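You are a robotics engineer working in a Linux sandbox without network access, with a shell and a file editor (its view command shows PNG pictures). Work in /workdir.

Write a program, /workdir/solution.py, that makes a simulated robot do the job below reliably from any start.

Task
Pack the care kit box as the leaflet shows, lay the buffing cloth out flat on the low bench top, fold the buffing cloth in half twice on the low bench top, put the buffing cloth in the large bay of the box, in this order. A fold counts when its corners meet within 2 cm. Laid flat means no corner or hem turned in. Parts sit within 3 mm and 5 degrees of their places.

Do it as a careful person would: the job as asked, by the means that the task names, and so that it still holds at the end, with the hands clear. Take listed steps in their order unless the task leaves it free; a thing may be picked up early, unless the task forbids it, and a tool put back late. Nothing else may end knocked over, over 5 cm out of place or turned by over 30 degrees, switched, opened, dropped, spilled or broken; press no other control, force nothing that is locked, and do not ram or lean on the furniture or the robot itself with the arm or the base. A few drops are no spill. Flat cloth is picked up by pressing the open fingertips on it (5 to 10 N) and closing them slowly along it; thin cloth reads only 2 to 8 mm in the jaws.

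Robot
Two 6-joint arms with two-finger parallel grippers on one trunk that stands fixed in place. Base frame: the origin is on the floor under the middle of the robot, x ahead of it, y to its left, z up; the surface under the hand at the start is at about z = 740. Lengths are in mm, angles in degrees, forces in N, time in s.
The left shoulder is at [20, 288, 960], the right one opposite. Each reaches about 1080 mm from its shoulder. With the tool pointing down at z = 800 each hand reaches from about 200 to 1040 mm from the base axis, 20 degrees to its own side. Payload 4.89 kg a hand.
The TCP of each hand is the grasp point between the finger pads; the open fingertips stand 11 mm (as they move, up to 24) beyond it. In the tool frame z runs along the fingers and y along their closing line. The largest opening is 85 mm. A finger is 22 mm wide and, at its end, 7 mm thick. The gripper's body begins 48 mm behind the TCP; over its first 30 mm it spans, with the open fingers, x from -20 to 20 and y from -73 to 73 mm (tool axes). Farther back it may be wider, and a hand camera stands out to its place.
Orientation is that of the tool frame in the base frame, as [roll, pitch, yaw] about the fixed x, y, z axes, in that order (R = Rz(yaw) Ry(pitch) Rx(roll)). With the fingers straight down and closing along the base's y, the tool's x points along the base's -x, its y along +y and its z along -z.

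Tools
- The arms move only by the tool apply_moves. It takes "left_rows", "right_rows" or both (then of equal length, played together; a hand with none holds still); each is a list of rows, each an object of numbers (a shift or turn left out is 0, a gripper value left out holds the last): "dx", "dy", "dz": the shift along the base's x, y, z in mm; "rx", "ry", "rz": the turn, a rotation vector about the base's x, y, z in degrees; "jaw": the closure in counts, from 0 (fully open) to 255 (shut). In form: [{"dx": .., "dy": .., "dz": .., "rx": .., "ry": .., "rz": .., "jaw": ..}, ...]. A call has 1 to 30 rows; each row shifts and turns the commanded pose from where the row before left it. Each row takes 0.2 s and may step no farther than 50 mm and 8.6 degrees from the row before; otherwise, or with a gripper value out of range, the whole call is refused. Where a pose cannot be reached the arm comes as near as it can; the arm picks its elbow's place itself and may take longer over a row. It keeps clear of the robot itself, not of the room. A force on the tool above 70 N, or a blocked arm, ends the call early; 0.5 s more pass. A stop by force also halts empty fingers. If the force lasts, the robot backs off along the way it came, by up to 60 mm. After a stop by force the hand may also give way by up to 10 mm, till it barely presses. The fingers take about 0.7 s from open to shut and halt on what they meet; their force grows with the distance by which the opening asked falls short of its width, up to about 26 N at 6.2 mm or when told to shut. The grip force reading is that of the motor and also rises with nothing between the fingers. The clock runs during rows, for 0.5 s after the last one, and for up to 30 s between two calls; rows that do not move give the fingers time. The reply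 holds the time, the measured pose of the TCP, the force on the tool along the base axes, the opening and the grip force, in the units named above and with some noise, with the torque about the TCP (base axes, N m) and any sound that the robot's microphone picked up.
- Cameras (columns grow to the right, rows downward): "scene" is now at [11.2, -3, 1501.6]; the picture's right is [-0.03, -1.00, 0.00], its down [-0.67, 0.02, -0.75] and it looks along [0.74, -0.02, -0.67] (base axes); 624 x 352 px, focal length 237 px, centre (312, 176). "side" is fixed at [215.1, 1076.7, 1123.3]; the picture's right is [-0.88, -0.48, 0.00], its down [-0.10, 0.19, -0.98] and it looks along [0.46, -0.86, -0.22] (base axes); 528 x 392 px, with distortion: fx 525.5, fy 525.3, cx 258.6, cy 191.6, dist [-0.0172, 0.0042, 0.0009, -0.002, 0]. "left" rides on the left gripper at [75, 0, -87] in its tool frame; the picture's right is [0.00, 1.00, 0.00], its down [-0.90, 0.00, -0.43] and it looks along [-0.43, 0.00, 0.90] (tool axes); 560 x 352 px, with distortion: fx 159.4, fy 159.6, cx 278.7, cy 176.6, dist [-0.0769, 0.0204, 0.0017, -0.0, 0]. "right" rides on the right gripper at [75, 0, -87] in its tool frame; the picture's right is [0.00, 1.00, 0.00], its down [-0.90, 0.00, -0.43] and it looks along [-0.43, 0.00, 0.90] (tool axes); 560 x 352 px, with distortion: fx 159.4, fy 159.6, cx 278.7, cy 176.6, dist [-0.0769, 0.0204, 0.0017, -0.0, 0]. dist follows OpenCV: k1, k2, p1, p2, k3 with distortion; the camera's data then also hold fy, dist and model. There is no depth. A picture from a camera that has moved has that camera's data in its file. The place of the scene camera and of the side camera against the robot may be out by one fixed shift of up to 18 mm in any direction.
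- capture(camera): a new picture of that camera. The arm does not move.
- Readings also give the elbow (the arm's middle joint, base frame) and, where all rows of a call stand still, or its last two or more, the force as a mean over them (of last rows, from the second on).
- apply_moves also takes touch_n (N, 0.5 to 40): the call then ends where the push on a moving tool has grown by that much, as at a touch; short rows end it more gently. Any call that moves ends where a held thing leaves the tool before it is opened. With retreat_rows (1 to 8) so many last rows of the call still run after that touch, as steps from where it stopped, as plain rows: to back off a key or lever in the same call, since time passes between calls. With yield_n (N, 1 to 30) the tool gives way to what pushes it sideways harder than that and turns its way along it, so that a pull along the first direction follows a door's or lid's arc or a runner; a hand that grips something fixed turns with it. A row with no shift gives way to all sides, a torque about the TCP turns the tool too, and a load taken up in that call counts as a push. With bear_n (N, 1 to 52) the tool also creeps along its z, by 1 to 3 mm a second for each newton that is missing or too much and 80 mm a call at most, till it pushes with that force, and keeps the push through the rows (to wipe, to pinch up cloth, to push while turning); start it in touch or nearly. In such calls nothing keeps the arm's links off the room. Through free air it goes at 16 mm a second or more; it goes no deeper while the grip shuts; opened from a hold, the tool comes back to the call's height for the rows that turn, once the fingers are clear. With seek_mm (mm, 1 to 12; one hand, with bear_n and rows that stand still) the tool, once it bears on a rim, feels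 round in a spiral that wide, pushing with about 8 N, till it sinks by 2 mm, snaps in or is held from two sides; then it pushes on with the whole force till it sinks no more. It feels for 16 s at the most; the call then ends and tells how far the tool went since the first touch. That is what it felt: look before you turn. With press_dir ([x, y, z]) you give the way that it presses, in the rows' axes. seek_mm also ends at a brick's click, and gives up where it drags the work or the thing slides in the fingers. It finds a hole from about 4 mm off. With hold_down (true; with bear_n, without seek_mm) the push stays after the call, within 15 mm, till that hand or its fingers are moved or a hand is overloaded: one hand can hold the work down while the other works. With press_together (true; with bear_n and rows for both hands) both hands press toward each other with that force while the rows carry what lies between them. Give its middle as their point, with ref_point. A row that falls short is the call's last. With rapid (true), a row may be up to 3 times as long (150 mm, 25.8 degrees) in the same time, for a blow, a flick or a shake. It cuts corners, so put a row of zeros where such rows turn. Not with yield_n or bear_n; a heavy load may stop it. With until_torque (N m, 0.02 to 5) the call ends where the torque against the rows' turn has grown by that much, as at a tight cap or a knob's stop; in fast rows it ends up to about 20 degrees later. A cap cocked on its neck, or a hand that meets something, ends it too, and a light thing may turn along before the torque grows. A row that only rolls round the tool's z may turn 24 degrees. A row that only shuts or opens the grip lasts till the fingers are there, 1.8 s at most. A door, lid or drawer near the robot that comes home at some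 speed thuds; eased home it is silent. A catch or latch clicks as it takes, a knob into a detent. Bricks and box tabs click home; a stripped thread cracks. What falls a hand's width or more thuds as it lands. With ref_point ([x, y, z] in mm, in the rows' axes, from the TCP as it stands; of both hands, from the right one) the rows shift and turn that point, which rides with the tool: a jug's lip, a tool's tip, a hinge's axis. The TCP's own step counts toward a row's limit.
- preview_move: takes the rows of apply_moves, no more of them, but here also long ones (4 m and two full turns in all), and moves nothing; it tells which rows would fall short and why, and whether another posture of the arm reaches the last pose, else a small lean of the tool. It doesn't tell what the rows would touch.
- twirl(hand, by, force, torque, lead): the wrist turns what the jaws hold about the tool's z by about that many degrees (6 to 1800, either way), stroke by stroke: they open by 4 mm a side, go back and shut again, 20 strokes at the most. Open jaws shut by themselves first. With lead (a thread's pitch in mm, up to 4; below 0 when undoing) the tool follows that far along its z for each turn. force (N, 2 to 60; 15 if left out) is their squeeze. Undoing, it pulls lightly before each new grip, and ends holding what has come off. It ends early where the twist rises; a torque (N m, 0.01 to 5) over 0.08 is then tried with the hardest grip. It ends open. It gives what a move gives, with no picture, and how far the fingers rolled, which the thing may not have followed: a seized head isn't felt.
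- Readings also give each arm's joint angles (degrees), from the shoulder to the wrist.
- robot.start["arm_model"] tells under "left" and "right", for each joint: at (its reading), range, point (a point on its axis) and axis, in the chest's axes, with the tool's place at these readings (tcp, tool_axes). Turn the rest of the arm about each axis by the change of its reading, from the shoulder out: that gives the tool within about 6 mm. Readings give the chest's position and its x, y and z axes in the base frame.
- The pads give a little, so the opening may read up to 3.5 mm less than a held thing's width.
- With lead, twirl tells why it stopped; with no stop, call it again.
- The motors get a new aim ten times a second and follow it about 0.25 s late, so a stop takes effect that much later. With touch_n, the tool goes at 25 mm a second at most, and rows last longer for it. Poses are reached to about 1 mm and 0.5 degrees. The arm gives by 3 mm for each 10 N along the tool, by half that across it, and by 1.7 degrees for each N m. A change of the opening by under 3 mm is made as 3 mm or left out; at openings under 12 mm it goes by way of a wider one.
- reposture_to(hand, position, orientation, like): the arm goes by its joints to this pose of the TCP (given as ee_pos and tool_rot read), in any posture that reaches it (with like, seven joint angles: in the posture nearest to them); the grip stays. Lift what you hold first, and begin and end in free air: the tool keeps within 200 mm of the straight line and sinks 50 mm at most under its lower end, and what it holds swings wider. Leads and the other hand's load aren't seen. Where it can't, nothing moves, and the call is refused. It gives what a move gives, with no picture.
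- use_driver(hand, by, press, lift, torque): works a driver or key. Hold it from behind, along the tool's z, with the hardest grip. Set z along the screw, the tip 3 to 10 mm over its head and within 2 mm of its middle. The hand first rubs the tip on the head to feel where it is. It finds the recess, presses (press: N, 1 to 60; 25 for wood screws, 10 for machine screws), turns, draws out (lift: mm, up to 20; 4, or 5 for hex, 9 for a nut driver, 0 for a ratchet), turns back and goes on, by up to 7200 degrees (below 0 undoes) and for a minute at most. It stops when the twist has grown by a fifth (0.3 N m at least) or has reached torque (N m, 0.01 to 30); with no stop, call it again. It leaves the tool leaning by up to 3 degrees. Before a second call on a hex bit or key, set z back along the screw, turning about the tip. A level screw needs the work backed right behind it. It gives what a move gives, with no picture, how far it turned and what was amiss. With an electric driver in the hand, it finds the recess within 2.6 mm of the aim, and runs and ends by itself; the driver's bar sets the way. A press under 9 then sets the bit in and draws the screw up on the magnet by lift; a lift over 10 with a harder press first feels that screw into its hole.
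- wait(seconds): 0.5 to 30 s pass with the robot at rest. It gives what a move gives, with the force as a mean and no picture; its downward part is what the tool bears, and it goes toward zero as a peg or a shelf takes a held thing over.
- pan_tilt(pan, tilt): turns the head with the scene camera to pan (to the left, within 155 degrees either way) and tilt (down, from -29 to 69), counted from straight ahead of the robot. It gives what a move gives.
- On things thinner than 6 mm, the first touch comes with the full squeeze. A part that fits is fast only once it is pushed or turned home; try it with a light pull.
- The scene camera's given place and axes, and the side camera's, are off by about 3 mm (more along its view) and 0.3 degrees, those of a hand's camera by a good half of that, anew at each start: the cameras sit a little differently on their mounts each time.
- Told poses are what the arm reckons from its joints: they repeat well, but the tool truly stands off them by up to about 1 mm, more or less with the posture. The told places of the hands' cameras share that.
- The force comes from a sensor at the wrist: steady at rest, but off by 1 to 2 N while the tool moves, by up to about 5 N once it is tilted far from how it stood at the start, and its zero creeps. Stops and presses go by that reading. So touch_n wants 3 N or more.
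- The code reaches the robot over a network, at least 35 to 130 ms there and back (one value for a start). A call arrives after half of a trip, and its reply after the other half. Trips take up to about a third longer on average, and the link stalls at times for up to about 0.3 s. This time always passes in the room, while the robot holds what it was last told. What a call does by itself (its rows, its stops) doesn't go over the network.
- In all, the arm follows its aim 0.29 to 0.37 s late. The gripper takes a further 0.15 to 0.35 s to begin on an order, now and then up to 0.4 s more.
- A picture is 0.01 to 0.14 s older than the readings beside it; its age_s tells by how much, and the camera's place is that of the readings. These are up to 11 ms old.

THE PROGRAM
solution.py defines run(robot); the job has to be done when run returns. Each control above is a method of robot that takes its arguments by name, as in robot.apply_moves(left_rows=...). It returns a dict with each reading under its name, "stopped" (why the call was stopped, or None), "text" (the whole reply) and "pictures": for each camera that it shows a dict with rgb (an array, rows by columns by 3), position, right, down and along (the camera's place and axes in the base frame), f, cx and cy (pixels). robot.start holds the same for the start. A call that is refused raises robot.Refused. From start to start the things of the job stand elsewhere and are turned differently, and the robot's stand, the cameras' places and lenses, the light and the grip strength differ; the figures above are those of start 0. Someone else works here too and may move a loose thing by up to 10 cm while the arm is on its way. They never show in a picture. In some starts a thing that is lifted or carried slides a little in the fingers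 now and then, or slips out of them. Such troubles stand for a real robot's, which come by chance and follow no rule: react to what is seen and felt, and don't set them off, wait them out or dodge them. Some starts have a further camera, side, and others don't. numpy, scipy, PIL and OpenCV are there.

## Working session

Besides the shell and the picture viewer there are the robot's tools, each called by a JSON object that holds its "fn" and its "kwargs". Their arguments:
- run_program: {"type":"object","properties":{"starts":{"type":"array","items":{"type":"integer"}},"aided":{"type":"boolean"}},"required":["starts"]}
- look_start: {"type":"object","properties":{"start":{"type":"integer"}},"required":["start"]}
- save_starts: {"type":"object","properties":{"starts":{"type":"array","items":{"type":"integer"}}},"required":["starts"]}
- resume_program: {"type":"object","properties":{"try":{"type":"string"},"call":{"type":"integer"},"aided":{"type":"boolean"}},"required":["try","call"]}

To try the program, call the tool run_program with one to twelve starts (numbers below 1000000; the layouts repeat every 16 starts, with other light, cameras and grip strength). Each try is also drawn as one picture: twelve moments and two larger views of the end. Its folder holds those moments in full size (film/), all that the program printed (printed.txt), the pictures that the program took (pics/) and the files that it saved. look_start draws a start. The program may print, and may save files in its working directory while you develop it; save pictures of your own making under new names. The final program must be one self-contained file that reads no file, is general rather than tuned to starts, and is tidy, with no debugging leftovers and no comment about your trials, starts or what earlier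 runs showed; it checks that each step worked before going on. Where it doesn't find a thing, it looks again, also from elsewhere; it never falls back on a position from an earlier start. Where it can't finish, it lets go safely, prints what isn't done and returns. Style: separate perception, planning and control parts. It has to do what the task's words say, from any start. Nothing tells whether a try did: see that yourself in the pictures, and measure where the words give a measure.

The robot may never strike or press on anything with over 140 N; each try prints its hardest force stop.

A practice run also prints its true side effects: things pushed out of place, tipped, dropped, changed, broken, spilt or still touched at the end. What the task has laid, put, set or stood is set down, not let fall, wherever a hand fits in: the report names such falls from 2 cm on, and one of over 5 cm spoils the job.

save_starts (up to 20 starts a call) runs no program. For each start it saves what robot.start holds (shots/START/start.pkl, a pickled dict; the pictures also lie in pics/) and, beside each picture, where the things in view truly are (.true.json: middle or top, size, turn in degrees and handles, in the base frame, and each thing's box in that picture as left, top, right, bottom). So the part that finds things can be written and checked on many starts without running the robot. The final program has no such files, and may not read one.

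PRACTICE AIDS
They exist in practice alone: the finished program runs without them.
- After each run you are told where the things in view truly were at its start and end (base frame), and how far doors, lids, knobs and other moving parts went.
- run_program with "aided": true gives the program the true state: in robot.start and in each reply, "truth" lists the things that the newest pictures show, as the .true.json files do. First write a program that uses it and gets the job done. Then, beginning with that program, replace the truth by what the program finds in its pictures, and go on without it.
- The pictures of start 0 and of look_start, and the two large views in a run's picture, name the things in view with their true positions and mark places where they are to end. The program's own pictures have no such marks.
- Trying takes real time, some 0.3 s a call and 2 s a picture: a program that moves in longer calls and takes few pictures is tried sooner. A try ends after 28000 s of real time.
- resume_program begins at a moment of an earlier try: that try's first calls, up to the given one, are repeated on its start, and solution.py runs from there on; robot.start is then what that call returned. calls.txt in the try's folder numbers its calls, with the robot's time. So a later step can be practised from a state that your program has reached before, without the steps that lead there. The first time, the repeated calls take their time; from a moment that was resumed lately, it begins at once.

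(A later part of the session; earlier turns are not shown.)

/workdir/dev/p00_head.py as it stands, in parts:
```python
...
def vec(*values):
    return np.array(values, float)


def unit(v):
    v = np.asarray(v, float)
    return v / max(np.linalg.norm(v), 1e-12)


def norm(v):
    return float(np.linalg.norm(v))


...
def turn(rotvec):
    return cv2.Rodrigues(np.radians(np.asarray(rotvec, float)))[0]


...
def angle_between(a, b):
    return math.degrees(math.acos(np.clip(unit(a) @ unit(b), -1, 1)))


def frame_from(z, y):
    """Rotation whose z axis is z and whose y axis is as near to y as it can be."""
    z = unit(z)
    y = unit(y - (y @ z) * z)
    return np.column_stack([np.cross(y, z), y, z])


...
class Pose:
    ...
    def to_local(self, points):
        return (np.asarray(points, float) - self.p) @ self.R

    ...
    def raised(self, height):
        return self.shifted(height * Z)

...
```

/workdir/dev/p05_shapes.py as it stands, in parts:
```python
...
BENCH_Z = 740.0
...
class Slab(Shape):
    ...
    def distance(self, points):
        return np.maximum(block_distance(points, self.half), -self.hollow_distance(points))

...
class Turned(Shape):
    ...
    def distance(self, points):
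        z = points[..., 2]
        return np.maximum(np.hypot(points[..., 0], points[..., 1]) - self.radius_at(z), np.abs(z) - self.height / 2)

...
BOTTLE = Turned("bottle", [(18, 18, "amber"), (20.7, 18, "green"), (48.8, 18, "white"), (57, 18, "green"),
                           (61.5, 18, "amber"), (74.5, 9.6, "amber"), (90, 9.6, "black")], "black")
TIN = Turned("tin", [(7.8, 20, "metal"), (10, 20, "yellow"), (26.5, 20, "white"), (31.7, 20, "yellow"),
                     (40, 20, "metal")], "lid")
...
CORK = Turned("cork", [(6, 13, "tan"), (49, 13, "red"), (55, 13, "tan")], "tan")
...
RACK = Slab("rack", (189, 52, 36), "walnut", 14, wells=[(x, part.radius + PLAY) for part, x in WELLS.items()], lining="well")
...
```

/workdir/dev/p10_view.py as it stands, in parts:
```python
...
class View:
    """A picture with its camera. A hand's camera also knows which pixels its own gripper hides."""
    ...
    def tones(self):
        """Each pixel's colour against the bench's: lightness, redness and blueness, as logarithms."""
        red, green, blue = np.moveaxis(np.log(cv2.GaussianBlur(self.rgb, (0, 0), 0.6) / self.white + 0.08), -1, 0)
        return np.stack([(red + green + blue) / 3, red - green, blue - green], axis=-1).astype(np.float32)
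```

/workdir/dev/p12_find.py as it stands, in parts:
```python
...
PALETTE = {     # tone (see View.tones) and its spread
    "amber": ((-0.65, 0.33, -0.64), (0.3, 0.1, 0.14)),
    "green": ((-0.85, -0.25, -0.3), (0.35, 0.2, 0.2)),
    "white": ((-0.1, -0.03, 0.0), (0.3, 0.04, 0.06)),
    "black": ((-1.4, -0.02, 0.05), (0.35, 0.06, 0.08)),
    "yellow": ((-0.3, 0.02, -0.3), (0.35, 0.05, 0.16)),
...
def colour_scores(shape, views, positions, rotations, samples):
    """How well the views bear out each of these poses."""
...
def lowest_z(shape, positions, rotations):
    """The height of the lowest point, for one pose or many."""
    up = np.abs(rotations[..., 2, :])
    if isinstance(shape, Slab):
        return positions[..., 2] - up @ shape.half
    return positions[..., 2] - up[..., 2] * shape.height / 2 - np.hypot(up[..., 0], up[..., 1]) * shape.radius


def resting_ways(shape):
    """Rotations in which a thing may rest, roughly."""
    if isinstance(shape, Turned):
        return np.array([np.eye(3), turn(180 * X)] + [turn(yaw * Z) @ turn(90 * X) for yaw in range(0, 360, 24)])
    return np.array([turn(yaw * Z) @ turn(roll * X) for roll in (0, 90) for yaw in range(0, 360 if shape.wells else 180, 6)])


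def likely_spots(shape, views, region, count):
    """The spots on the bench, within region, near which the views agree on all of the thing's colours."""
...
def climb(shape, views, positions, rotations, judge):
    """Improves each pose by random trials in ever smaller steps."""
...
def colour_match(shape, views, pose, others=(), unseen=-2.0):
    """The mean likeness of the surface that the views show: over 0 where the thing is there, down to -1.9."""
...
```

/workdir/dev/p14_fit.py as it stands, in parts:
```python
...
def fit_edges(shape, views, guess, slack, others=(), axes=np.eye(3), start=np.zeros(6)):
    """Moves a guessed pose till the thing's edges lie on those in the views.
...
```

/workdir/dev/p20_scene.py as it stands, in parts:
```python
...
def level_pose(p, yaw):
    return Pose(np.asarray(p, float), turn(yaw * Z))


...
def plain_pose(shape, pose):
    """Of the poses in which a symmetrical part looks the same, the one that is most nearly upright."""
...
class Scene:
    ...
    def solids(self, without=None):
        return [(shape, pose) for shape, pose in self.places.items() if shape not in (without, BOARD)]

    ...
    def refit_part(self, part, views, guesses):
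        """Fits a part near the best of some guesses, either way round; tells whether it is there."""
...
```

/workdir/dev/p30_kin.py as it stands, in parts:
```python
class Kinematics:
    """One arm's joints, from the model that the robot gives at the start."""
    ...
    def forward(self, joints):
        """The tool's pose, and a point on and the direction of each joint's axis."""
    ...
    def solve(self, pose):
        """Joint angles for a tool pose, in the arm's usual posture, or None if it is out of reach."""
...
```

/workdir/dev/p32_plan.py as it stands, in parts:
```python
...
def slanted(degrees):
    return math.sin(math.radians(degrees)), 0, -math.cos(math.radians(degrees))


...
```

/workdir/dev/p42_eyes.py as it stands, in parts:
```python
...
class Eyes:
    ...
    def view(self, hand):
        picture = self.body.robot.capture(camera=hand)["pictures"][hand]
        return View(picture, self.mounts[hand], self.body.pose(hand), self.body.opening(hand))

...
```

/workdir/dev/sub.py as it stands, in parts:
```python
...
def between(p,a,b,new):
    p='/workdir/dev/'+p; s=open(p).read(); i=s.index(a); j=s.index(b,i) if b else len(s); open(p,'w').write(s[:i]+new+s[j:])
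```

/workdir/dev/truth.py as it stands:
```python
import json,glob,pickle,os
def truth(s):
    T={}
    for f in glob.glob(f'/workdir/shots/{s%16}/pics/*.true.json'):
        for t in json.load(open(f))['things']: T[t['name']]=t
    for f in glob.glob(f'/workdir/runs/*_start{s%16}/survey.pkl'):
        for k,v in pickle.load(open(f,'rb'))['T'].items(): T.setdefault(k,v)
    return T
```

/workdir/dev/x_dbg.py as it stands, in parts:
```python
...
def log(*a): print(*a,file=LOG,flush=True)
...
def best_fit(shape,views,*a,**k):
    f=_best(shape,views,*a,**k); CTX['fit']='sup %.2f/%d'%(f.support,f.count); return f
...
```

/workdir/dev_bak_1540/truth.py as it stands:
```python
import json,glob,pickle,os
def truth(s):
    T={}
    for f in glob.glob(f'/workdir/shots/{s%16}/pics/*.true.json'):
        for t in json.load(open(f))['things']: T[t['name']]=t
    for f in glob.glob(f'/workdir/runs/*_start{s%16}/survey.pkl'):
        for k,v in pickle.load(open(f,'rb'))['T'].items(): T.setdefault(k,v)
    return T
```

```bash
cd /workdir; cat dev/sub.py; cat > /tmp/ed.py <<'E'
from sub import *
between('p12_find.py','PALETTE = {','def colour_scores','''PALETTE = {     # tones (see View.tones) from shaded to fully lit; the spreads of redness and blueness about them
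    "amber": (((-1.1, 0.3, -0.45), (-0.7, 0.38, -0.65), (-0.45, 0.28, -0.7), (-0.25, 0.19, -0.45)), (0.06, 0.15)),
    "green": (((-1.15, -0.2, -0.42), (-0.75, -0.22, -0.3), (-0.35, -0.2, -0.15)), (0.17, 0.13)),
    "white": (((-0.6, 0.0, -0.03), (-0.1, -0.02, -0.01), (0.15, -0.03, 0.01)), (0.035, 0.045)),
    "black": (((-1.9, 0.05, -0.02), (-1.2, -0.04, 0.08), (-0.75, -0.07, 0.09)), (0.05, 0.06)),
    "yellow": (((-0.75, 0.05, -0.27), (-0.3, 0.05, -0.34), (0.0, 0.0, -0.18)), (0.04, 0.13)),
    "metal": (((-1.1, -0.04, 0.01), (-0.4, -0.01, 0.01), (-0.1, -0.03, 0.03)), (0.04, 0.05)),
    "lid": (((-0.45, -0.04, 0.06), (-0.15, -0.06, 0.075), (0.2, -0.055, 0.035)), (0.02, 0.025)),
    "beech": (((-1.15, 0.44, -0.3), (-0.5, 0.34, -0.25), (-0.2, 0.21, -0.18)), (0.05, 0.05)),
    "tan": (((-0.75, 0.22, -0.18), (-0.4, 0.18, -0.23), (0.0, 0.07, -0.19)), (0.045, 0.05)),
    "red": (((-1.5, 0.68, -0.12), (-0.9, 0.62, -0.09), (-0.55, 0.6, -0.1)), (0.08, 0.05)),
    "cherry": (((-1.6, 0.47, -0.33), (-0.95, 0.41, -0.29), (-0.3, 0.25, -0.21), (-0.05, 0.15, -0.18)), (0.04, 0.04)),
    "walnut": (((-1.6, 0.26, -0.12), (-0.75, 0.2, -0.09), (-0.3, 0.14, -0.06)), (0.04, 0.035)),
    "well": (((-2.1, 0.26, -0.09), (-1.3, 0.17, -0.05), (-0.8, 0.11, -0.02)), (0.06, 0.05)),
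}


def likeness(view, colour):
    """For each pixel, how much likelier its tone is for this colour than for the picture at large (logarithm)."""
    if "commonness" not in view.cache:
        cell, low = vec(0.15, 0.025, 0.025), vec(-2.6, -1.0, -1.2)
        index = np.clip(((view.tones - low) / cell).astype(int), 0, (22, 79, 63))
        counts = np.zeros((23, 80, 64))
        np.add.at(counts, tuple(index[view.clear].T), 1 / view.clear.sum() / cell.prod())
        view.cache["commonness"] = ndimage.gaussian_filter(counts, 1.0)[tuple(np.moveaxis(index, -1, 0))] + 0.15
    if colour not in view.cache:
        curve, spread = map(np.array, PALETTE[colour])
        nearest = np.stack([np.interp(view.tones[..., 0], curve[:, 0], column) for column in curve.T], axis=-1)
        misfit = (((view.tones - nearest) / vec(0.13, *spread)) ** 2).sum(axis=-1)
        density = (1 + misfit / 8) ** -5.5 / (5.6 * spread.prod() * (np.ptp(curve[:, 0]) + 0.3))
        ratio = np.log(0.15 + np.minimum(density / view.cache["commonness"], 12))
        burnt_out = (view.rgb.min(axis=-1) > 243) & (curve[-1, 0] > 0.1)
        view.cache[colour] = np.where(view.clear & ~burnt_out, ratio, 0).astype(np.float32)
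    return view.cache[colour]


''')
between('p12_find.py','def climb','def unhidden','''def climb(shape, positions, rotations, judge):
    """Improves each pose by random trials in ever smaller steps; these are long along a long thing."""
    random, trials, count = np.random.default_rng(1), 40, len(positions)
    lever = np.maximum(np.roll(shape.size, 1), np.roll(shape.size, 2)) / 2
    stretch = vec(max(shape.size[0] / shape.height, 1), 1, 1)
    for step in (7, 6, 5, 5, 4, 3, 2.2, 1.6, 1.1, 0.8, 0.5):
        change = random.normal(size=(count, trials, 6)) * step * (random.random((count, trials, 6)) < 0.5)
        change[:, 0] = 0
        turns = Rotation.from_rotvec((change[..., 3:] / lever).reshape(-1, 3)).as_matrix().reshape(count, trials, 3, 3)
        moved, turned = positions[:, None] + change[..., :3] * stretch @ rotations.transpose(0, 2, 1), rotations[:, None] @ turns
        scores = judge(moved.reshape(-1, 3), turned.reshape(-1, 3, 3), 250).reshape(count, trials)
        best = np.arange(count), scores.argmax(axis=1)
        positions, rotations = moved[best], turned[best]
    return positions, rotations


def leaders(positions, rotations, scores, count):
    """The numbers of the best poses that differ from one another."""
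    scores, picked = scores.copy(), []
    while len(picked) < count and np.isfinite(scores.max()):
        picked.append(scores.argmax())
        apart = np.linalg.norm(positions - positions[picked[-1]], axis=1)
        scores[(np.einsum("kij,ij->k", rotations, rotations[picked[-1]]) > 2.5) & (apart < 15)] = -np.inf
        scores[apart < 30] -= 0.02 * abs(np.nanmax(scores))
    return picked


def search(shape, views, region, others=()):
    """The poses of a thing within region that fit the views' colours best and keep out of the others (shape, pose)."""
    def judge(positions, rotations, samples):
        gap = lowest_z(shape, positions, rotations) - BENCH_Z
        penalty = 0.02 * (np.maximum(-2 - gap, 0) + np.maximum(gap - 16, 0))
        for other, pose in others:
            penalty += 0.05 * np.maximum(shape.size.min() / 3 - other.distance(pose.to_local(positions)), 0)
        return colour_scores(shape, views, positions, rotations, samples) - len(views) * penalty

    spots, ways = likely_spots(shape, views, region, 250), resting_ways(shape)
    rest = 6 - lowest_z(shape, np.zeros(3), ways)
    positions = (spots[:, None] + rest[:, None] * Z).reshape(-1, 3)
    rotations = np.tile(ways, (len(spots), 1, 1))
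    scores = np.concatenate([judge(positions[i:i + 3000], rotations[i:i + 3000], 70) for i in range(0, len(positions), 3000)])
    first = leaders(positions, rotations, scores, 12)
    positions, rotations = climb(shape, positions[first], rotations[first], judge)
    scores = judge(positions, rotations, 1500)
    return [Pose(positions[i], rotations[i]) for i in leaders(positions, rotations, scores, 4) if scores[i] > scores.max() - 0.3 * abs(scores.max())]


def settled(shape, pose):
    """The pose tipped onto the side that is most nearly level."""
    sides = [Z, Y if isinstance(shape, Slab) else unit(pose.R[2] * (1, 1, 0))]
    up = max((sign * pose.R @ side for side in sides for sign in (1, -1)), key=lambda direction: direction[2])
    return Pose(pose.p, turn(unit(np.cross(up, Z)) * angle_between(up, Z)) @ pose.R)


''')
between('p20_scene.py','    def refit_part','    def find_part','''    def refit_part(self, part, views, guesses):
        """Fits a part near the best of some guesses, either way round and also level; tells whether it is there."""
        others, rated = self.solids(without=part), []
        starts = [(guess, (3, 3, 3, 6, 6, 6), 0.0) for guess in guesses] + [(settled(part, guess), (3, 3, 3, 0.5, 0.5, 6), 0.1) for guess in guesses]
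        for (guess, slack, bonus), R in itertools.product(starts, [np.eye(3)] + {TIN: [turn(180 * X)], RACK: [turn(180 * Z)]}.get(part, [])):
            fit = fit_edges(part, views, Pose(guess.p, guess.R @ R), slack, others)
            rated.append((0.5 * colour_match(part, views, fit.pose, others) + 2 * fit.support + bonus, fit.pose, slack, bonus))
        final = []
        for _, pose, slack, bonus in sorted(rated, key=lambda entry: -entry[0])[:3]:
            fit = best_fit(part, views, pose if not bonus else settled(part, pose), slack, others)
            match = colour_match(part, views, fit.pose, others)
            final.append((0.5 * match + 2 * fit.support + bonus, fit.pose, match, fit))
        rating, pose, match, fit = max(final, key=lambda entry: entry[0])
        self.last = match, fit.support, fit.count
        if match > 0.1 and fit.support > 0.45:
            self.places[part] = plain_pose(part, pose)
            return True
        return False

''')
E
cd dev; python3 - < /tmp/ed.py; cd ..; sed -i 's/^        if ok:$/        R.append((part.name,len(ns),1,*sc.last,bool(inreg)))\n        if os.environ.get("NEG"):\n            s2=scene_of(views[-1]); s2.places=dict(sc.places); s2.places.pop(part,None); c=vec(*t["centre"]); d=part.size.max()*0.75+130+20; reg=around(c+(d*Y if c[1]<-400 else -d*Y),130); G=search(part,views,((max(reg[0][0],595),reg[0][1]),reg[1]),s2.solids(without=part)); s2.places.update({q:p for q,p in sc.places.items() if q is not part}); o=s2.refit_part(part,views,G)\n            if not o or norm(s2.places[part].p-c)>part.size.max()*0.6: R.append((part.name,len(ns),0,*s2.last,True))\n        if ok:/; s/^only=/R=[]; only=/' dev/t_bench.py; echo "pickle.dump(R,open(os.environ.get('OUT','/tmp/R.pkl'),'wb'))" >> dev/t_bench.py
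(NEG=1 OUT=/tmp/R1.pkl OMP_NUM_THREADS=1 python3 dev/t_bench.py 031_start{0,1,2,3,9} > /tmp/b1.txt 2>&1 &  NEG=1 OUT=/tmp/R2.pkl OMP_NUM_THREADS=1 python3 dev/t_bench.py 031_start{4,5,13} > /tmp/b2.txt 2>&1; wait); cat /tmp/b1.txt /tmp/b2.txt
```

```text
def sub(p,a,b):
    p='/workdir/dev/'+p; s=open(p).read(); assert s.count(a)==1,(p,a,s.count(a)); open(p,'w').write(s.replace(a,b))
def between(p,a,b,new):
    p='/workdir/dev/'+p; s=open(p).read(); i=s.index(a); j=s.index(b,i) if b else len(s); open(p,'w').write(s[:i]+new+s[j:])
Traceback (most recent call last):
  File "/workdir/dev/t_bench.py", line 27, in <module>
    s2=scene_of(views[-1]); s2.places=dict(sc.places); s2.places.pop(part,None); c=vec(*t["centre"]); d=part.size.max()*0.75+130+20; reg=around(c+(d*Y if c[1]<-400 else -d*Y),130); G=search(part,views,((max(reg[0][0],595),reg[0][1]),reg[1]),s2.solids(without=part)); s2.places.update({q:p for q,p in sc.places.items() if q is not part}); o=s2.refit_part(part,views,G)
                                                                                                                                                                                                                                                                                                                                                    ~~~~~~~~~~~~~^^^^^^^^^^^^^^
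  File "/workdir/dev/p20_scene.py", line 99, in refit_part
    rating, pose, match, fit = max(final, key=lambda entry: entry[0])
                               ~~~^^^^^^^^^^^^^^^^^^^^^^^^^^^^^^^^^^^
ValueError: max() iterable argument is empty
Traceback (most recent call last):
  File "/workdir/dev/t_bench.py", line 27, in <module>
    s2=scene_of(views[-1]); s2.places=dict(sc.places); s2.places.pop(part,None); c=vec(*t["centre"]); d=part.size.max()*0.75+130+20; reg=around(c+(d*Y if c[1]<-400 else -d*Y),130); G=search(part,views,((max(reg[0][0],595),reg[0][1]),reg[1]),s2.solids(without=part)); s2.places.update({q:p for q,p in sc.places.items() if q is not part}); o=s2.refit_part(part,views,G)
                                                                                                                                                                                                                                                                                                                                                    ~~~~~~~~~~~~~^^^^^^^^^^^^^^
  File "/workdir/dev/p20_scene.py", line 99, in refit_part
    rating, pose, match, fit = max(final, key=lambda entry: entry[0])
                               ~~~^^^^^^^^^^^^^^^^^^^^^^^^^^^^^^^^^^^
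ValueError: max() iterable argument is empty
```

```bash
cd /workdir; sed -i 's/if scores\[i\] > scores.max() - 0.3/if scores[i] >= scores.max() - 0.3/' dev/p12_find.py
cat > dev/bench.sh <<'E'
cd /workdir
(OUT=/tmp/R1.pkl OMP_NUM_THREADS=1 python3 dev/t_bench.py ${A:-031_start0 031_start1 031_start2 031_start3 031_start9} > /tmp/b1.txt 2>&1 &  OUT=/tmp/R2.pkl OMP_NUM_THREADS=1 python3 dev/t_bench.py ${B:-031_start4 031_start5 031_start13} > /tmp/b2.txt 2>&1; wait); cut -c1-200 /tmp/b1.txt /tmp/b2.txt
python3 - <<'F'
import pickle,numpy as np
R=pickle.load(open('/tmp/R1.pkl','rb'))+pickle.load(open('/tmp/R2.pkl','rb'))
for name in ('divider','rack','bottle','tin','applicator','cork'):
    for pos in (1,0):
        r=sorted([(round(0.5*x[3]+2*x[4],2),round(x[3],1),round(x[4],2),x[5],x[1]) for x in R if x[0]==name and x[2]==pos and x[6]],reverse=not pos)
        if r: print(name,'POS' if pos else 'neg',r[:5])
F
E
NEG=1 bash dev/bench.sh
```

```text
Still running in the background as job /tmp/bash_jobs.1000/ea32667bd5d9 (pid 8742).
```

```bash
cd /workdir; grep -n -B14 -A3 "^   \. 198 " runs/031_start3/log.txt | cut -c1-230; grep -n -B10 -A3 "^   \. 222 " runs/031_start5/log.txt | cut -c1-230;  grep -n -B8 -A1 "did not get" runs/031_start2/log.txt | cut -c1-230
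```

```text
307-   . 188 313.0 r[816.5 -669.9 888.1] o85.1/0 F[0.0 -0.6 -0.5]  
308-   view 189 right [819 -595 977]
309-refit_part cork [187, 189] sup 0.86/65 [746.0 -594.7 752.9] yaw 89.91 tilt 89.1 col 2.04 TRUE [746 -596 753] y180 t90 (1.3s)
310-locate  (1.8s)
311-plan_move cork set tool [746.0 -585.9 769.1] z[-0.00 -0.36 -0.93] x[0.00 0.93 -0.36] open 46 hold [16.1 0.0 9.0] goal [670.8 -110.0 767.5] yaw -80.00 tilt 0.0 (0.2s)
312-   . 190 316.8 r[746.6 -575.9 901.2] o46.5/0 F[0.0 0.7 1.5]  
313-   . 191 318.2 r[745.7 -575.0 831.3] o46.5/0 F[-0.3 0.1 2.3]  
314-   view 192 right [749 -474 887]
315-   . 193 319.5 r[745.6 -575.0 797.5] o46.5/0 F[0.3 0.5 1.0]  
316-   . 194 321.7 r[745.2 -585.7 768.7] o46.5/0 F[0.0 0.2 1.4] {'touch_n': 6} 
317-   . 195 323.4 r[745.2 -585.8 768.8] o25.1/35 F[0.1 0.1 1.4]  
318-take [-2.68 0.00 17.85][0.00 -67.86 0.12] (0.1s)
319-   . 196 324.5 r[746.1 -585.6 784.0] o25.1/35 F[0.1 -0.7 0.6]  
320-   . 197 331.1 r[666.5 -92.9 884.8] o25.1/35 F[-0.7 -0.6 3.9]  
321:   . 198 332.3 r[668.8 -92.8 861.3] o25.1/34 F[-1.1 0.1 1.8] T[0.31 -0.15 0.15]  stopped in row 3 (right hand): the force on the tool passed its limit at 70 N (the reading
322-!! set_down FAILED a hand was stopped on its way
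323-   . 199 333.4 r[670.4 -91.7 879.4] o25.1/35 F[-0.8 -0.5 2.0]  
324-   . 200 336.8 r[670.3 -109.1 910.7] o25.1/34 F[-2.5 0.0 2.2]   right hand out of reach, approached as far as the arm can: row 13 (row 13: joint 6 at its end (1 is 
321-plan_move tin set tool [949.7 -317.4 768.1] z[0.04 -0.37 -0.93] x[-0.11 0.92 -0.37] open 60 hold [8.7 0.0 5.5] goal [690.2 -110.0 760.0] yaw -130.00 tilt 0.0 (0.1s)
322-   . 214 393.7 r[950.9 -336.4 900.4] o60.8/0 F[0.4 -0.6 0.7]   right hand out of reach, approached as far as the arm can: row 5 (row 5: joint 3 at its end (1 is at
323-   . 215 395.8 r[947.6 -306.1 899.2] o60.8/0 F[1.5 -1.1 0.6]  
324-   . 216 397.0 r[947.8 -306.3 829.5] o60.8/0 F[0.5 -1.0 0.6]  
325-   view 217 right [937 -206 883]
326-   . 218 398.2 r[948.7 -306.5 797.0] o60.8/0 F[0.1 -1.3 0.8]  
327-   . 219 400.3 r[950.3 -317.7 769.1] o60.8/0 F[0.8 -1.1 1.1] {'touch_n': 6} 
328-   . 220 402.0 r[950.3 -317.6 769.4] o39.3/29 F[0.9 -1.1 1.5]  
329-take [-1.53 0.00 10.37][0.16 -68.04 -0.25] (0.1s)
330-   . 221 403.0 r[950.5 -317.5 784.4] o39.3/29 F[1.8 0.0 -0.3]  
331:   . 222 405.5 r[882.1 -261.3 834.3] o39.3/28 F[0.1 -0.7 0.8]   right hand out of reach, approached as far as the arm can: row 8 (row 8: joint 3 at its end (1 is at
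332-   . 223 406.4 r[873.5 -256.0 832.1] o39.3/29 F[0.8 -0.5 0.5]   right hand out of reach, approached as far as the arm can: row 1 (row 1: joint 3 at its end (1 is at
333-!! set_down FAILED the right hand did not get to its place
334-   . 224 407.5 r[873.6 -256.3 834.5] o39.3/29 F[-0.1 -1.0 0.4]  
608-   . 375 645.9 r[887.6 -652.4 765.7] o34.8/30 F[-1.0 -1.1 -0.2]  
609-take [9.58 0.00 4.99][0.11 -67.94 0.08] (0.1s)
610-   . 376 647.0 r[887.6 -652.4 780.2] o34.3/31 F[-0.1 -1.3 -1.0]  
611-   . 377 652.4 r[673.1 -102.0 803.6] o34.3/31 F[-1.2 0.3 2.2]  
612-   view 378 right [690 -51 907]
613-check_hold [9.05 0.56 4.98][0.16 -67.95 0.15] sup 0.65/32 (0.1s)
614-   . 379 653.8 r[677.2 -101.1 792.1] o34.3/31 F[-3.3 -3.1 11.2]  
615-   . 380 654.9 r[672.1 -101.8 780.4] o34.8/31 F[2.8 1.7 0.9]  
616:!! set_down FAILED the right hand did not get to its place
617-   . 381 656.0 r[669.4 -104.0 796.3] o34.8/31 F[-2.0 0.0 0.8]  
```

```bash
cat /tmp/bash_jobs.1000/ea32667bd5d9/stdout; cd /workdir; sed -n 320,332p runs/031_start3/log.txt | cut -c1-330; sed -n 600,622p runs/031_start2/log.txt | cut -c1-250
```

```text
031_start2 divider [64, 66, 68, 70, 72] off [-1.8 -2.5 -3.6] tilt 78/90 [679.0, -350.0, 756.0]
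031_start2 applicator [461, 463] off [-0.4  0.3  4.4] tilt 0/0 [895.0, -411.0, 776.0]
031_start3 divider [38, 40, 42, 44, 46] off [ -0.4 -11.6  -0.1] tilt 0/0 [657.0, -458.0, 765.0]
031_start3 applicator [155, 157] off [0.7 1.6 2.6] tilt 0/0 [909.0, -534.0, 776.0]
bad 4 of 105 4.0s each
031_start4 divider [207, 209, 211, 213, 215] off [ 2.6 -2.8 13.4] tilt 74/90 [656.0, -169.0, 744.0]
031_start5 tin [292, 294] NOT FOUND [690.0, -110.0, 760.0] 0
031_start13 tin [46, 48, 50, 52, 54] NOT FOUND [822.0, -598.0, 769.0] 0
031_start13 divider [46, 48, 50, 52, 54] off [-2.  -0.1  0.8] tilt 11/0 [671.0, -482.0, 765.0]
031_start13 tin [109, 111, 113, 115, 117] NOT FOUND [822.0, -598.0, 769.0] 0
bad 5 of 110 4.2s each
divider POS [(2.21, 1.4, 0.76, 96, 2), (2.25, 0.7, 0.94, 151, 5), (2.36, 1.1, 0.92, 119, 2), (2.45, 1.1, 0.95, 124, 2), (2.45, 1.7, 0.81, 180, 5)]
divider neg [(1.73, 0.1, 0.85, 22, 5), (1.32, 0.8, 0.47, 17, 2), (1.28, -0.2, 0.68, 17, 5), (1.0, -2.0, 1.0, 1, 5), (1.0, -2.0, 1.0, 1, 5)]
rack POS [(2.41, 1.2, 0.91, 254, 2), (2.52, 1.2, 0.96, 267, 2), (2.54, 1.2, 0.96, 417, 5), (2.64, 1.5, 0.95, 270, 2), (2.67, 1.5, 0.95, 265, 2)]
rack neg [(1.0, -2.0, 1.0, 5, 5), (1.0, -2.0, 1.0, 2, 2), (1.0, -2.0, 1.0, 1, 5), (1.0, -2.0, 1.0, 1, 5), (1.0, -2.0, 1.0, 1, 2)]
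bottle POS [(1.92, 1.1, 0.68, 112, 2), (1.97, 0.9, 0.75, 165, 5), (2.04, 1.0, 0.77, 183, 5), (2.05, 0.9, 0.79, 182, 5), (2.07, 1.4, 0.69, 116, 2)]
bottle neg [(0.52, -0.8, 0.46, 92, 5), (0.5, -2.0, 0.75, 3, 2), (0.5, -2.0, 0.75, 3, 2), (0.49, -0.7, 0.43, 65, 5), (0.47, -0.4, 0.34, 109, 5)]
tin POS [(1.15, 1.1, 0.3, 81, 5), (1.18, 0.8, 0.4, 82, 5), (1.53, 0.1, 0.74, 127, 2), (1.8, 0.8, 0.71, 206, 5), (1.81, 0.7, 0.73, 128, 2)]
tin neg [(1.5, 0.4, 0.65, 24, 2), (1.08, 0.7, 0.36, 61, 2), (1.02, -0.2, 0.56, 35, 5), (1.02, -0.5, 0.63, 31, 5), (0.99, 0.2, 0.45, 34, 2)]
applicator POS [(1.77, 0.9, 0.66, 112, 5), (1.8, 0.9, 0.67, 91, 5), (1.85, 0.9, 0.71, 85, 5), (2.2, 1.7, 0.67, 82, 5), (2.2, 1.8, 0.64, 51, 5)]
applicator neg [(1.29, 0.3, 0.58, 15, 5), (1.13, 0.3, 0.49, 21, 5), (1.11, 0.3, 0.47, 8, 5), (1.03, 0.3, 0.44, 11, 5), (1.0, -2.0, 1.0, 2, 2)]
cork POS [(2.24, 1.3, 0.8, 71, 2), (2.26, 1.1, 0.85, 143, 5), (2.3, 1.2, 0.86, 131, 5), (2.34, 1.5, 0.81, 166, 5), (2.35, 1.4, 0.84, 66, 5)]
cork neg [(0.95, -0.2, 0.52, 26, 5), (0.87, 0.1, 0.41, 13, 2), (0.74, 0.1, 0.35, 25, 5), (0.72, 0.3, 0.28, 16, 2), (0.71, -0.1, 0.38, 37, 5)]
   . 197 331.1 r[666.5 -92.9 884.8] o25.1/35 F[-0.7 -0.6 3.9]  
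   . 198 332.3 r[668.8 -92.8 861.3] o25.1/34 F[-1.1 0.1 1.8] T[0.31 -0.15 0.15]  stopped in row 3 (right hand): the force on the tool passed its limit at 70 N (the reading
!! set_down FAILED a hand was stopped on its way
   . 199 333.4 r[670.4 -91.7 879.4] o25.1/35 F[-0.8 -0.5 2.0]  
   . 200 336.8 r[670.3 -109.1 910.7] o25.1/34 F[-2.5 0.0 2.2]   right hand out of reach, approached as far as the arm can: row 13 (row 13: joint 6 at its end (1 is 
   . 201 343.3 r[673.0 -119.7 838.0] o25.1/35 F[0.6 -1.4 -2.0]  
   . 202 347.1 r[675.2 -125.9 802.9] o25.1/35 F[1.1 -3.7 -3.6]  
   view 203 right [687 -178 904]
check_hold [-3.84 1.14 17.86][0.01 -67.86 0.14] sup 0.87/13 (0.0s)
   . 204 348.4 r[672.3 -124.8 786.2] o25.1/35 F[0.8 -3.9 -3.9]  
   . 205 349.8 r[672.3 -124.7 778.8] o25.1/35 F[1.7 -3.7 -3.3] T[0.70 0.18 0.18] {'touch_n': 4} stopped in row 2 (right hand): the force on the tool changed by as much as was asked; the 
   . 206 351.1 r[672.3 -124.7 778.8] o37.0/0 F[1.8 -3.5 -3.8]  
   . 207 352.9 r[676.5 -152.1 900.2] o37.0/0 F[1.2 -4.0 -4.8]  
refit_part bottle [367, 369] sup 0.85/130 [887.0 -659.4 758.2] yaw -88.69 tilt 89.5 col 1.27 TRUE [887 -659 757] y2 t90 (1.8s)
locate  (2.4s)
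plan_move bottle set tool [886.8 -653.2 765.3] z[-0.01 0.37 -0.93] x[0.02 -0.93 -0.37] open 56 hold [7.1 0.0 -6.1] goal [670.2 -110.0 785.0] yaw -110.00 tilt 0.0 (0.2s)
   . 370 639.1 r[887.5 -663.5 900.9] o56.4/0 F[-0.2 -0.9 0.2]  
   . 371 640.4 r[887.6 -663.8 828.8] o56.4/0 F[-0.2 -1.0 -0.1]  
   view 372 right [888 -767 884]
   . 373 641.7 r[887.3 -663.3 793.6] o56.4/0 F[-0.4 -0.5 -1.2]  
   . 374 643.8 r[887.6 -652.3 764.8] o56.4/0 F[-0.8 -1.1 0.0] {'touch_n': 6} 
   . 375 645.9 r[887.6 -652.4 765.7] o34.8/30 F[-1.0 -1.1 -0.2]  
take [9.58 0.00 4.99][0.11 -67.94 0.08] (0.1s)
   . 376 647.0 r[887.6 -652.4 780.2] o34.3/31 F[-0.1 -1.3 -1.0]  
   . 377 652.4 r[673.1 -102.0 803.6] o34.3/31 F[-1.2 0.3 2.2]  
   view 378 right [690 -51 907]
check_hold [9.05 0.56 4.98][0.16 -67.95 0.15] sup 0.65/32 (0.1s)
   . 379 653.8 r[677.2 -101.1 792.1] o34.3/31 F[-3.3 -3.1 11.2]  
   . 380 654.9 r[672.1 -101.8 780.4] o34.8/31 F[2.8 1.7 0.9]  
!! set_down FAILED the right hand did not get to its place
   . 381 656.0 r[669.4 -104.0 796.3] o34.8/31 F[-2.0 0.0 0.8]  
   . 382 658.8 r[671.1 -106.3 836.2] o34.3/31 F[-2.4 2.9 0.4]   right hand out of reach, approached as far as the arm can: row 10 (row 10: the arm would meet the ro
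   . 383 665.3 r[667.9 -114.7 810.0] o34.3/31 F[-1.0 -0.7 -1.2]  
   . 384 668.0 r[666.7 -117.8 801.7] o34.3/31 F[-0.3 -0.1 -0.5]  
   view 385 right [649 -170 905]
check_hold [7.12 0.80 4.95][0.35 -67.94 0.41] sup 0.75/38 (0.1s)
```

```bash
cd /workdir; ls shots | head -30 | tr '\n' ' '; cat > /tmp/t4.py <<'E'
exec(open('/workdir/dev/lib.py').read())
np.set_printoptions(suppress=True,precision=0,linewidth=150)
st=pickle.load(open('/workdir/shots/3/start.pkl','rb')); arm=Kinematics(st,'right')
print(arm.range); print(arm.rest); print(arm.points); print(arm.axes.round(2)*100, arm.tool.p)
for name,part,yaw,goal,hp in (('s3',CORK,-80,(670.8,-110,767.5),(16.1,0,9)),('s2',BOTTLE,-110,(670.2,-110,785),(7.1,0,-6.1))):
    tool=level_pose(goal,yaw)@Pose(vec(*hp),frame_from(vec(*slanted(-68)),Y))
    for h in (0,25,100):
        j=arm.solve(tool.raised(h)); P,pts,ax=arm.forward(j); print(name,h,'tool',tool.p+h*Z,'j',j,'pts',pts[2:].tolist().__repr__()[:0],*pts[2:])
    print('axes',ax[3:].round(2)*100)
E
python3 /tmp/t4.py; python3 -c "
import pickle
V=open('/workdir/runs/031_start3/calls.txt').read().split('\n'); print(V[195:200])"; ls runs/031_start3/film
```

```text
0 1 10 11 12 13 14 15 2 3 4 5 6 7 8 9 [[-170.  170.]
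 [ -95.  112.]
 [   2.  164.]
 [ -66.  273.]
 [-170.  170.]
 [-175.  175.]]
[-11.  16.  92. 109.  90. -11.]
[[  60. -420.  960.]
 [  87. -285.  960.]
 [ 179. -437. 1368.]
 [ 544. -510. 1244.]
 [ 568. -385. 1244.]
 [ 667. -405. 1144.]]
[[   0.    0.  100.]
 [  20.   98.    0.]
 [  20.   98.    0.]
 [ -20.  -98.    0.]
 [ -98.   20.   -0.]
 [   0.   -0. -100.]] [ 667. -405. 1002.]
s3 0 tool [ 674. -126.  776.] j [ -5.  50.  93. 110.  27.  54.] pts  [ 383. -443. 1235.] [ 617. -466.  922.] [ 629. -339.  922.] [ 696. -256.  830.]
s3 25 tool [ 674. -126.  802.] j [ -5.  47.  94. 107.  27.  54.] pts  [ 370. -442. 1250.] [ 617. -466.  947.] [ 629. -339.  947.] [ 696. -256.  855.]
s3 100 tool [ 674. -126.  876.] j [-5. 40. 93. 99. 27. 54.] pts  [ 330. -438. 1288.] [ 617. -466. 1022.] [ 629. -339. 1022.] [ 696. -256.  930.]
axes [[  -9. -100.    0.]
 [ -83.    8.   55.]
 [ -16.   91.  -37.]]
s2 0 tool [ 668. -117.  779.] j [ -5.  56. 111. 201.  27. 126.] pts  [ 412. -441. 1197.] [ 498. -448.  815.] [ 508. -321.  815.] [ 623. -240.  832.]
s2 25 tool [ 668. -117.  804.] j [ -5.  53. 112. 198.  27. 126.] pts  [ 397. -440. 1218.] [ 498. -448.  840.] [ 508. -321.  840.] [ 623. -240.  857.]
s2 100 tool [ 668. -117.  879.] j [ -5.  42. 115. 190.  27. 126.] pts  [ 345. -436. 1275.] [ 498. -448.  915.] [ 508. -321.  915.] [ 623. -240.  932.]
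axes [[  -8. -100.    0.]
 [ -83.    7.  -55.]
 [  32.   87.  -37.]]
['196 324.5 s apply_moves', '197 331.1 s apply_moves', '198 332.3 s apply_moves', '199 333.4 s apply_moves', '200 336.8 s apply_moves']
00_0s.png
01_20s.png
02_52s.png
03_71s.png
04_107s.png
05_137s.png
06_164s.png
07_205s.png
08_243s.png
09_286s.png
10_356s.png
11_402s.png
```

```bash
cd /workdir; for s in 0 3 5 9 13; do awk '/^plan_move (bottle|tin|applicator|cork) fit/{print substr($0,1,130); f=1} f&&/^take/{print "  ",$0; g=1} g&&/^   \. /{last=$0} g&&/^   view/{print "  ",substr(last,1,50),$0; f=0; g=0}' runs/031_start$s/log.txt | paste - - - | sed -E 's/plan_move //; s/tool \[[^]]*\] //; s/open [0-9]+ //; s/hold \[[^]]*\]//; s/\(0\.[0-9]s\)//; s/o[0-9.]+\/[0-9]+ F.* +view/ view/; s/[ \t]+/ /g' | cut -c1-200; done
```

```text
bottle fit z[0.20 0.01 -0.98] x[-0.98 0.00 -0.20] goal [672.1 22. take [-0.20 0.00 18.11][0.07 11.97 0.12] . 155 279.3 r[672.3 26.6 869.8] view 156 right [673 115 939]
tin fit z[-0.01 0.01 -1.00] x[-1.00 0.00 0.01] goal [671.8 71.9 78 take [0.34 0.00 28.54][0.27 -0.01 0.00] . 182 322.3 r[672.1 70.9 855.7] view 183 right [672 143 943]
applicator fit z[0.00 0.00 -1.00] x[-1.00 0.00 -0.00] goal [671.8 take [0.05 0.00 33.45][0.26 -0.16 0.20] . 241 425.4 r[671.7 120.5 867.6] view 242 right [672 193 954]
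cork fit z[0.00 -0.00 -1.00] x[-1.00 0.00 -0.00] goal [671.7 163.2 take [0.54 0.00 28.93][0.14 0.16 0.10] . 266 465.1 r[672.5 163.3 863.3] view 267 right [673 236 950]
bottle fit z[0.01 -0.00 -1.00] x[-0.77 0.64 -0.01] goal [669.2 22. take [0.27 0.00 17.10][0.11 0.12 -40.00] . 110 199.5 r[669.1 22.6 868.2] view 111 right [718 78 956]
tin fit z[-0.01 0.00 -1.00] x[-1.00 0.00 0.01] goal [669.8 72.6 78 take [0.56 0.00 28.75][-0.19 -0.15 0.30] . 135 239.4 r[670.4 71.2 855.9] view 136 right [673 145 945]
applicator fit z[0.00 -0.01 -1.00] x[-1.00 0.00 -0.00] goal [669.8 take [-0.36 0.00 33.39][0.28 -0.05 0.20] . 165 283.1 r[669.5 122.1 867.1] view 166 right [671 196 956]
cork fit z[-0.01 -0.00 -1.00] x[-1.00 -0.00 0.01] goal [669.7 163. take [0.69 0.00 29.54][-0.08 -0.21 0.30] . 223 378.0 r[670.3 164.1 864.6] view 224 right [667 91 953]
bottle fit z[0.01 -0.00 -1.00] x[-1.00 0.00 -0.01] goal [673.2 21. take [0.62 0.00 18.22][0.16 0.36 -0.30] . 167 308.4 r[673.6 21.4 869.6] view 168 right [674 95 957]
tin fit z[0.03 0.01 -1.00] x[-1.00 0.00 -0.03] goal [663.9 71.4 78 take [0.13 0.00 28.33][0.09 0.10 -0.11] . 247 446.9 r[663.6 70.5 854.7] view 248 right [663 143 942]
bottle fit z[-0.00 -0.00 -1.00] x[-1.00 0.00 0.00] goal [671.8 22. take [0.43 0.00 18.02][0.06 0.21 -0.00] . 160 305.8 r[807.9 26.2 939.6] view 161 right [774 90 1028]
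bottle fit z[-0.01 -0.00 -1.00] x[-1.00 0.00 0.01] goal [671.7 21. take [-0.30 0.00 17.59][0.02 -0.06 -0.10] . 183 352.7 r[670.4 22.5 869.3] view 184 right [669 -50 958]
tin fit z[0.00 -0.01 -1.00] x[-1.00 -0.00 -0.00] goal [672.0 72.1 take [0.44 0.00 28.85][0.15 -0.12 0.00] . 213 394.5 r[672.5 73.1 856.1] view 214 right [671 0 945]
applicator fit z[0.00 0.01 -1.00] x[-1.00 0.00 -0.00] goal [672.1 take [0.28 0.00 32.91][0.03 0.06 0.20] . 243 438.5 r[672.8 121.1 867.0] view 244 right [672 48 956]
cork fit z[0.00 -0.01 -1.00] x[-1.00 0.00 -0.00] goal [672.5 163.5 take [-0.67 0.00 28.46][-0.18 0.04 0.20] . 268 475.0 r[671.8 163.3 863.7] view 269 right [671 90 952]
bottle fit z[-0.02 -0.00 -1.00] x[-1.00 0.00 0.02] goal [673.0 20. take [-0.38 0.00 17.45][0.34 -0.05 -0.11] . 154 313.0 r[672.9 21.5 869.0] view 155 right [672 94 956]
tin fit z[-0.01 -0.01 -1.00] x[-1.00 -0.00 0.01] goal [672.5 71.0 take [-0.16 0.00 29.04][0.06 -0.06 -0.00] . 184 357.9 r[671.6 70.0 856.3] view 185 right [672 143 943]
applicator fit z[0.00 0.01 -1.00] x[-1.00 0.00 -0.00] goal [672.4 take [0.85 0.00 33.51][-0.30 -0.03 0.00] . 248 468.9 r[672.6 118.3 867.5] view 249 right [674 191 955]
cork fit z[0.00 -0.01 -1.00] x[-1.00 -0.00 -0.00] goal [672.3 162. take [0.72 0.00 28.88][-0.06 0.23 0.10] . 274 516.9 r[673.5 161.5 863.1] view 275 right [674 235 950]
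```

```bash
cd /workdir; sed -n '286,385p' runs/031_start5/log.txt | cut -c1-175 | grep -vE '^   view|^locate' | sed -E 's/ \([0-9.]+s\)$//' | head -90
```

```text
   . 187 340.1 r[948.3 -348.6 856.2] o60.5/0 F[1.2 -1.0 0.3]  
   . 189 341.4 r[948.4 -348.8 820.1] o60.5/0 F[0.5 -1.0 1.3]  
   . 190 343.4 r[951.7 -354.9 793.4] o60.5/0 F[0.8 0.0 0.4] {'touch_n': 6} 
   . 191 345.6 r[951.6 -354.8 793.4] o38.7/28 F[0.9 -0.1 0.3]  
take [2.59 0.00 29.54][-1.98 11.89 -19.83]
   . 192 346.8 r[952.0 -354.9 808.5] o38.7/28 F[1.6 -1.0 0.4]  
   . 193 348.4 r[912.6 -318.2 852.0] o0.0/20 F[-0.1 -1.3 0.7] T[0.20 0.01 0.02]  stopped in row 4 (right hand): the held thing left the tool; the commanded pose is now the
!! set_down FAILED a hand was stopped on its way
   . 194 349.5 l[470.7 470.0 979.2] o85.2/0 F[0.5 -0.3 0.5]  
   . 195 350.9 r[912.6 -318.2 851.7] o12.7/0 F[0.1 -1.3 0.4]  
   . 196 352.2 r[909.2 -312.2 900.3] o12.7/0 F[0.4 -1.1 0.2]  
   . 197 355.5 r[733.9 154.6 939.6] o84.8/0 F[0.1 -0.4 0.8]  
refit_box True sup 0.79/121 [763.0 90.5 755.8] yaw 90.31 tilt 0.0 TRUE [772 91 756] y90 t0
   . 199 357.8 r[682.9 -65.9 943.1] o84.8/0 F[0.2 0.7 -0.3]  
   . 201 359.9 r[682.7 -316.1 943.0] o84.8/0 F[1.0 0.5 0.2]  
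   . 203 362.2 r[682.9 -555.7 942.8] o84.8/0 F[-0.3 -0.1 0.2]  
   . 205 364.0 r[860.6 -545.5 941.8] o84.8/0 F[0.1 -0.8 -0.1]  
   . 207 366.1 r[859.4 -304.8 943.4] o84.8/0 F[0.1 0.1 1.3]  
refit_part tin [200, 202, 204, 206, 208] sup 0.68/214 [950.5 -322.5 759.5] yaw -83.27 tilt 90.1 col 0.54 TRUE [951 -323 760] y-173 t90
refit_part applicator [200, 202, 204, 206, 208] sup 0.72/85 [891.0 -470.1 776.4] yaw 0.00 tilt 0.5 col 1.42 TRUE [891 -470 776] y179 t0
refit_part cork [200, 202, 204, 206, 208] sup 0.89/80 [878.3 -589.8 775.0] yaw 0.00 tilt 0.6 col 1.33 TRUE [878 -590 776] y-117 t0
   . 209 379.6 r[880.4 -255.5 890.9] o84.8/0 F[-0.4 -0.1 0.0]  
   . 211 386.2 r[950.0 -345.8 892.2] o84.8/0 F[0.2 0.7 0.3]  
   . 212 387.5 r[955.2 -351.3 891.7] o84.8/0 F[0.5 0.2 1.3]  
refit_part tin [210, 213] sup 0.65/71 [950.3 -322.9 759.4] yaw 96.52 tilt 90.0 col 0.55 TRUE [951 -323 760] y-173 t90
plan_move tin set tool [949.7 -317.4 768.1] z[0.04 -0.37 -0.93] x[-0.11 0.92 -0.37] open 60 hold [8.7 0.0 5.5] goal [690.2 -110.0 760.0] yaw -130.00 tilt 0.0
   . 214 393.7 r[950.9 -336.4 900.4] o60.8/0 F[0.4 -0.6 0.7]   right hand out of reach, approached as far as the arm can: row 5 (row 5: joint 3 at its end (1 is at
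   . 215 395.8 r[947.6 -306.1 899.2] o60.8/0 F[1.5 -1.1 0.6]  
   . 216 397.0 r[947.8 -306.3 829.5] o60.8/0 F[0.5 -1.0 0.6]  
   . 218 398.2 r[948.7 -306.5 797.0] o60.8/0 F[0.1 -1.3 0.8]  
   . 219 400.3 r[950.3 -317.7 769.1] o60.8/0 F[0.8 -1.1 1.1] {'touch_n': 6} 
   . 220 402.0 r[950.3 -317.6 769.4] o39.3/29 F[0.9 -1.1 1.5]  
take [-1.53 0.00 10.37][0.16 -68.04 -0.25]
   . 221 403.0 r[950.5 -317.5 784.4] o39.3/29 F[1.8 0.0 -0.3]  
   . 222 405.5 r[882.1 -261.3 834.3] o39.3/28 F[0.1 -0.7 0.8]   right hand out of reach, approached as far as the arm can: row 8 (row 8: joint 3 at its end (1 is at
   . 223 406.4 r[873.5 -256.0 832.1] o39.3/29 F[0.8 -0.5 0.5]   right hand out of reach, approached as far as the arm can: row 1 (row 1: joint 3 at its end (1 is at
!! set_down FAILED the right hand did not get to its place
   . 224 407.5 r[873.6 -256.3 834.5] o39.3/29 F[-0.1 -1.0 0.4]  
   . 225 411.7 r[685.7 -117.4 790.2] o39.3/29 F[-3.2 -0.8 -1.4]  
check_hold [-2.22 0.82 10.40][0.20 -68.05 -0.20] sup 0.67/30
   . 227 412.9 r[685.7 -117.2 774.0] o39.3/29 F[-2.5 0.0 -2.2]  
   . 228 414.3 r[685.5 -117.2 764.8] o39.3/28 F[-1.8 0.1 -0.3] T[0.26 -0.35 -0.27] {'touch_n': 4} stopped in row 2 (right hand): the force on the tool changed by as much as wa
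   . 229 415.6 r[685.5 -117.2 764.7] o50.8/0 F[-2.0 -0.0 -1.2]  
   . 230 417.2 r[671.8 -141.2 900.0] o50.8/0 F[-2.1 -0.5 -1.7]  
set_down 
   . 231 418.3 l[470.6 470.1 979.2] o85.2/0 F[0.6 -0.1 0.0]  
   . 232 419.7 r[671.9 -141.2 899.9] o63.6/0 F[-2.2 -0.3 -1.6]  
   . 233 421.0 r[657.7 -165.1 911.7] o63.6/0 F[-3.0 0.1 -1.8]  
   . 234 423.9 r[762.9 16.3 940.0] o85.2/0 F[-0.6 -1.1 0.9]  
refit_box True sup 0.88/142 [762.7 90.4 755.9] yaw 90.40 tilt 0.0 TRUE [772 91 756] y90 t0
   . 236 427.4 r[765.7 9.7 889.9] o85.2/0 F[0.3 0.0 1.4]  
   . 238 429.9 r[765.5 -230.5 890.0] o85.2/0 F[0.3 -0.2 0.5]  
refit_part tin [237, 239] sup 0.39/22 [690.7 -108.8 759.8] yaw -0.00 tilt 2.0 col 0.53 TRUE [691 -109 760] y169 t0
plan_move tin fit tool [689.8 -109.1 788.2] z[0.03 0.01 -1.00] x[-1.00 0.00 -0.03] open 60 hold [0.0 0.0 28.4] goal [663.9 71.4 788.0] yaw -89.60 tilt 0.0
   . 240 435.1 r[688.8 -109.4 900.0] o60.5/0 F[1.3 -1.2 0.3]  
   . 241 436.4 r[688.6 -109.6 852.9] o60.5/0 F[0.8 -0.8 0.6]  
   . 243 437.6 r[688.8 -110.5 817.8] o60.5/0 F[0.2 -0.7 1.3]  
   . 244 439.7 r[690.2 -110.2 787.9] o60.5/0 F[0.7 0.2 0.8] {'touch_n': 6} 
   . 245 441.3 r[690.3 -110.1 788.1] o39.3/29 F[0.8 -0.3 1.1]  
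take [0.13 0.00 28.33][0.09 0.10 -0.11]
   . 246 442.4 r[690.5 -110.1 802.8] o39.3/28 F[0.9 -0.3 -0.3]  
   . 247 446.9 r[663.6 70.5 854.7] o39.3/29 F[0.2 -0.3 1.1]  
check_hold [-0.49 0.95 28.35][0.10 0.16 -0.11] sup 0.66/37
refit_box True sup 0.70/92 [762.7 90.4 756.0] yaw 90.34 tilt 0.0 TRUE [772 91 756] y90 t0
sight seat [663.9 71.5 788.0] yaw 90.34 tilt 0.0 rel [-1.45 -0.78 38.39] 0.37
check_hold [-0.63 0.95 28.37][0.10 0.20 -0.11] sup 0.73/41
refit_box True sup 0.74/97 [763.1 90.3 756.0] yaw 90.37 tilt 0.0 TRUE [772 91 756] y90 t0
sight seat [664.2 71.4 788.0] yaw 90.37 tilt 0.0 rel [-1.51 -0.42 38.37] 0.33
   . 250 448.5 r[662.8 70.9 837.9] o39.3/29 F[0.4 -1.4 0.9]  
check_hold [-0.89 0.75 28.37][0.11 0.24 -0.11] sup 0.77/43
refit_box True sup 0.71/80 [762.9 90.2 756.0] yaw 90.40 tilt 0.0 TRUE [772 91 756] y90 t0
sight seat [664.1 71.2 788.0] yaw 90.40 tilt 0.0 rel [-1.22 0.43 21.56] 0.30
   . 252 449.8 r[663.5 72.5 838.8] o39.3/29 F[0.3 -1.4 0.5]  
check_hold [-0.64 0.87 28.39][0.12 0.27 -0.11] sup 0.73/41
refit_box True sup 0.70/80 [763.1 90.3 756.0] yaw 90.41 tilt 0.0 TRUE [772 91 756] y90 t0
sight seat [664.2 71.3 788.0] yaw 90.41 tilt 0.0 rel [0.23 -0.28 22.45] -0.20
   . 254 451.5 r[663.6 72.8 830.1] o39.3/29 F[0.2 -0.4 1.8] T[0.12 0.06 0.02] {'touch_n': 3} stopped in row 5 (right hand): the force on the tool changed by as much as was ask
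   . 255 454.6 r[663.7 72.3 830.1] o39.3/29 F[0.3 -1.2 3.6]  
   . 256 455.6 r[663.6 72.3 830.1] o39.3/29 F[0.6 -0.1 2.4] T[0.07 0.11 0.00] {'touch_n': 4} stopped in row 2 (right hand): the force on the tool changed by as much as was ask
```

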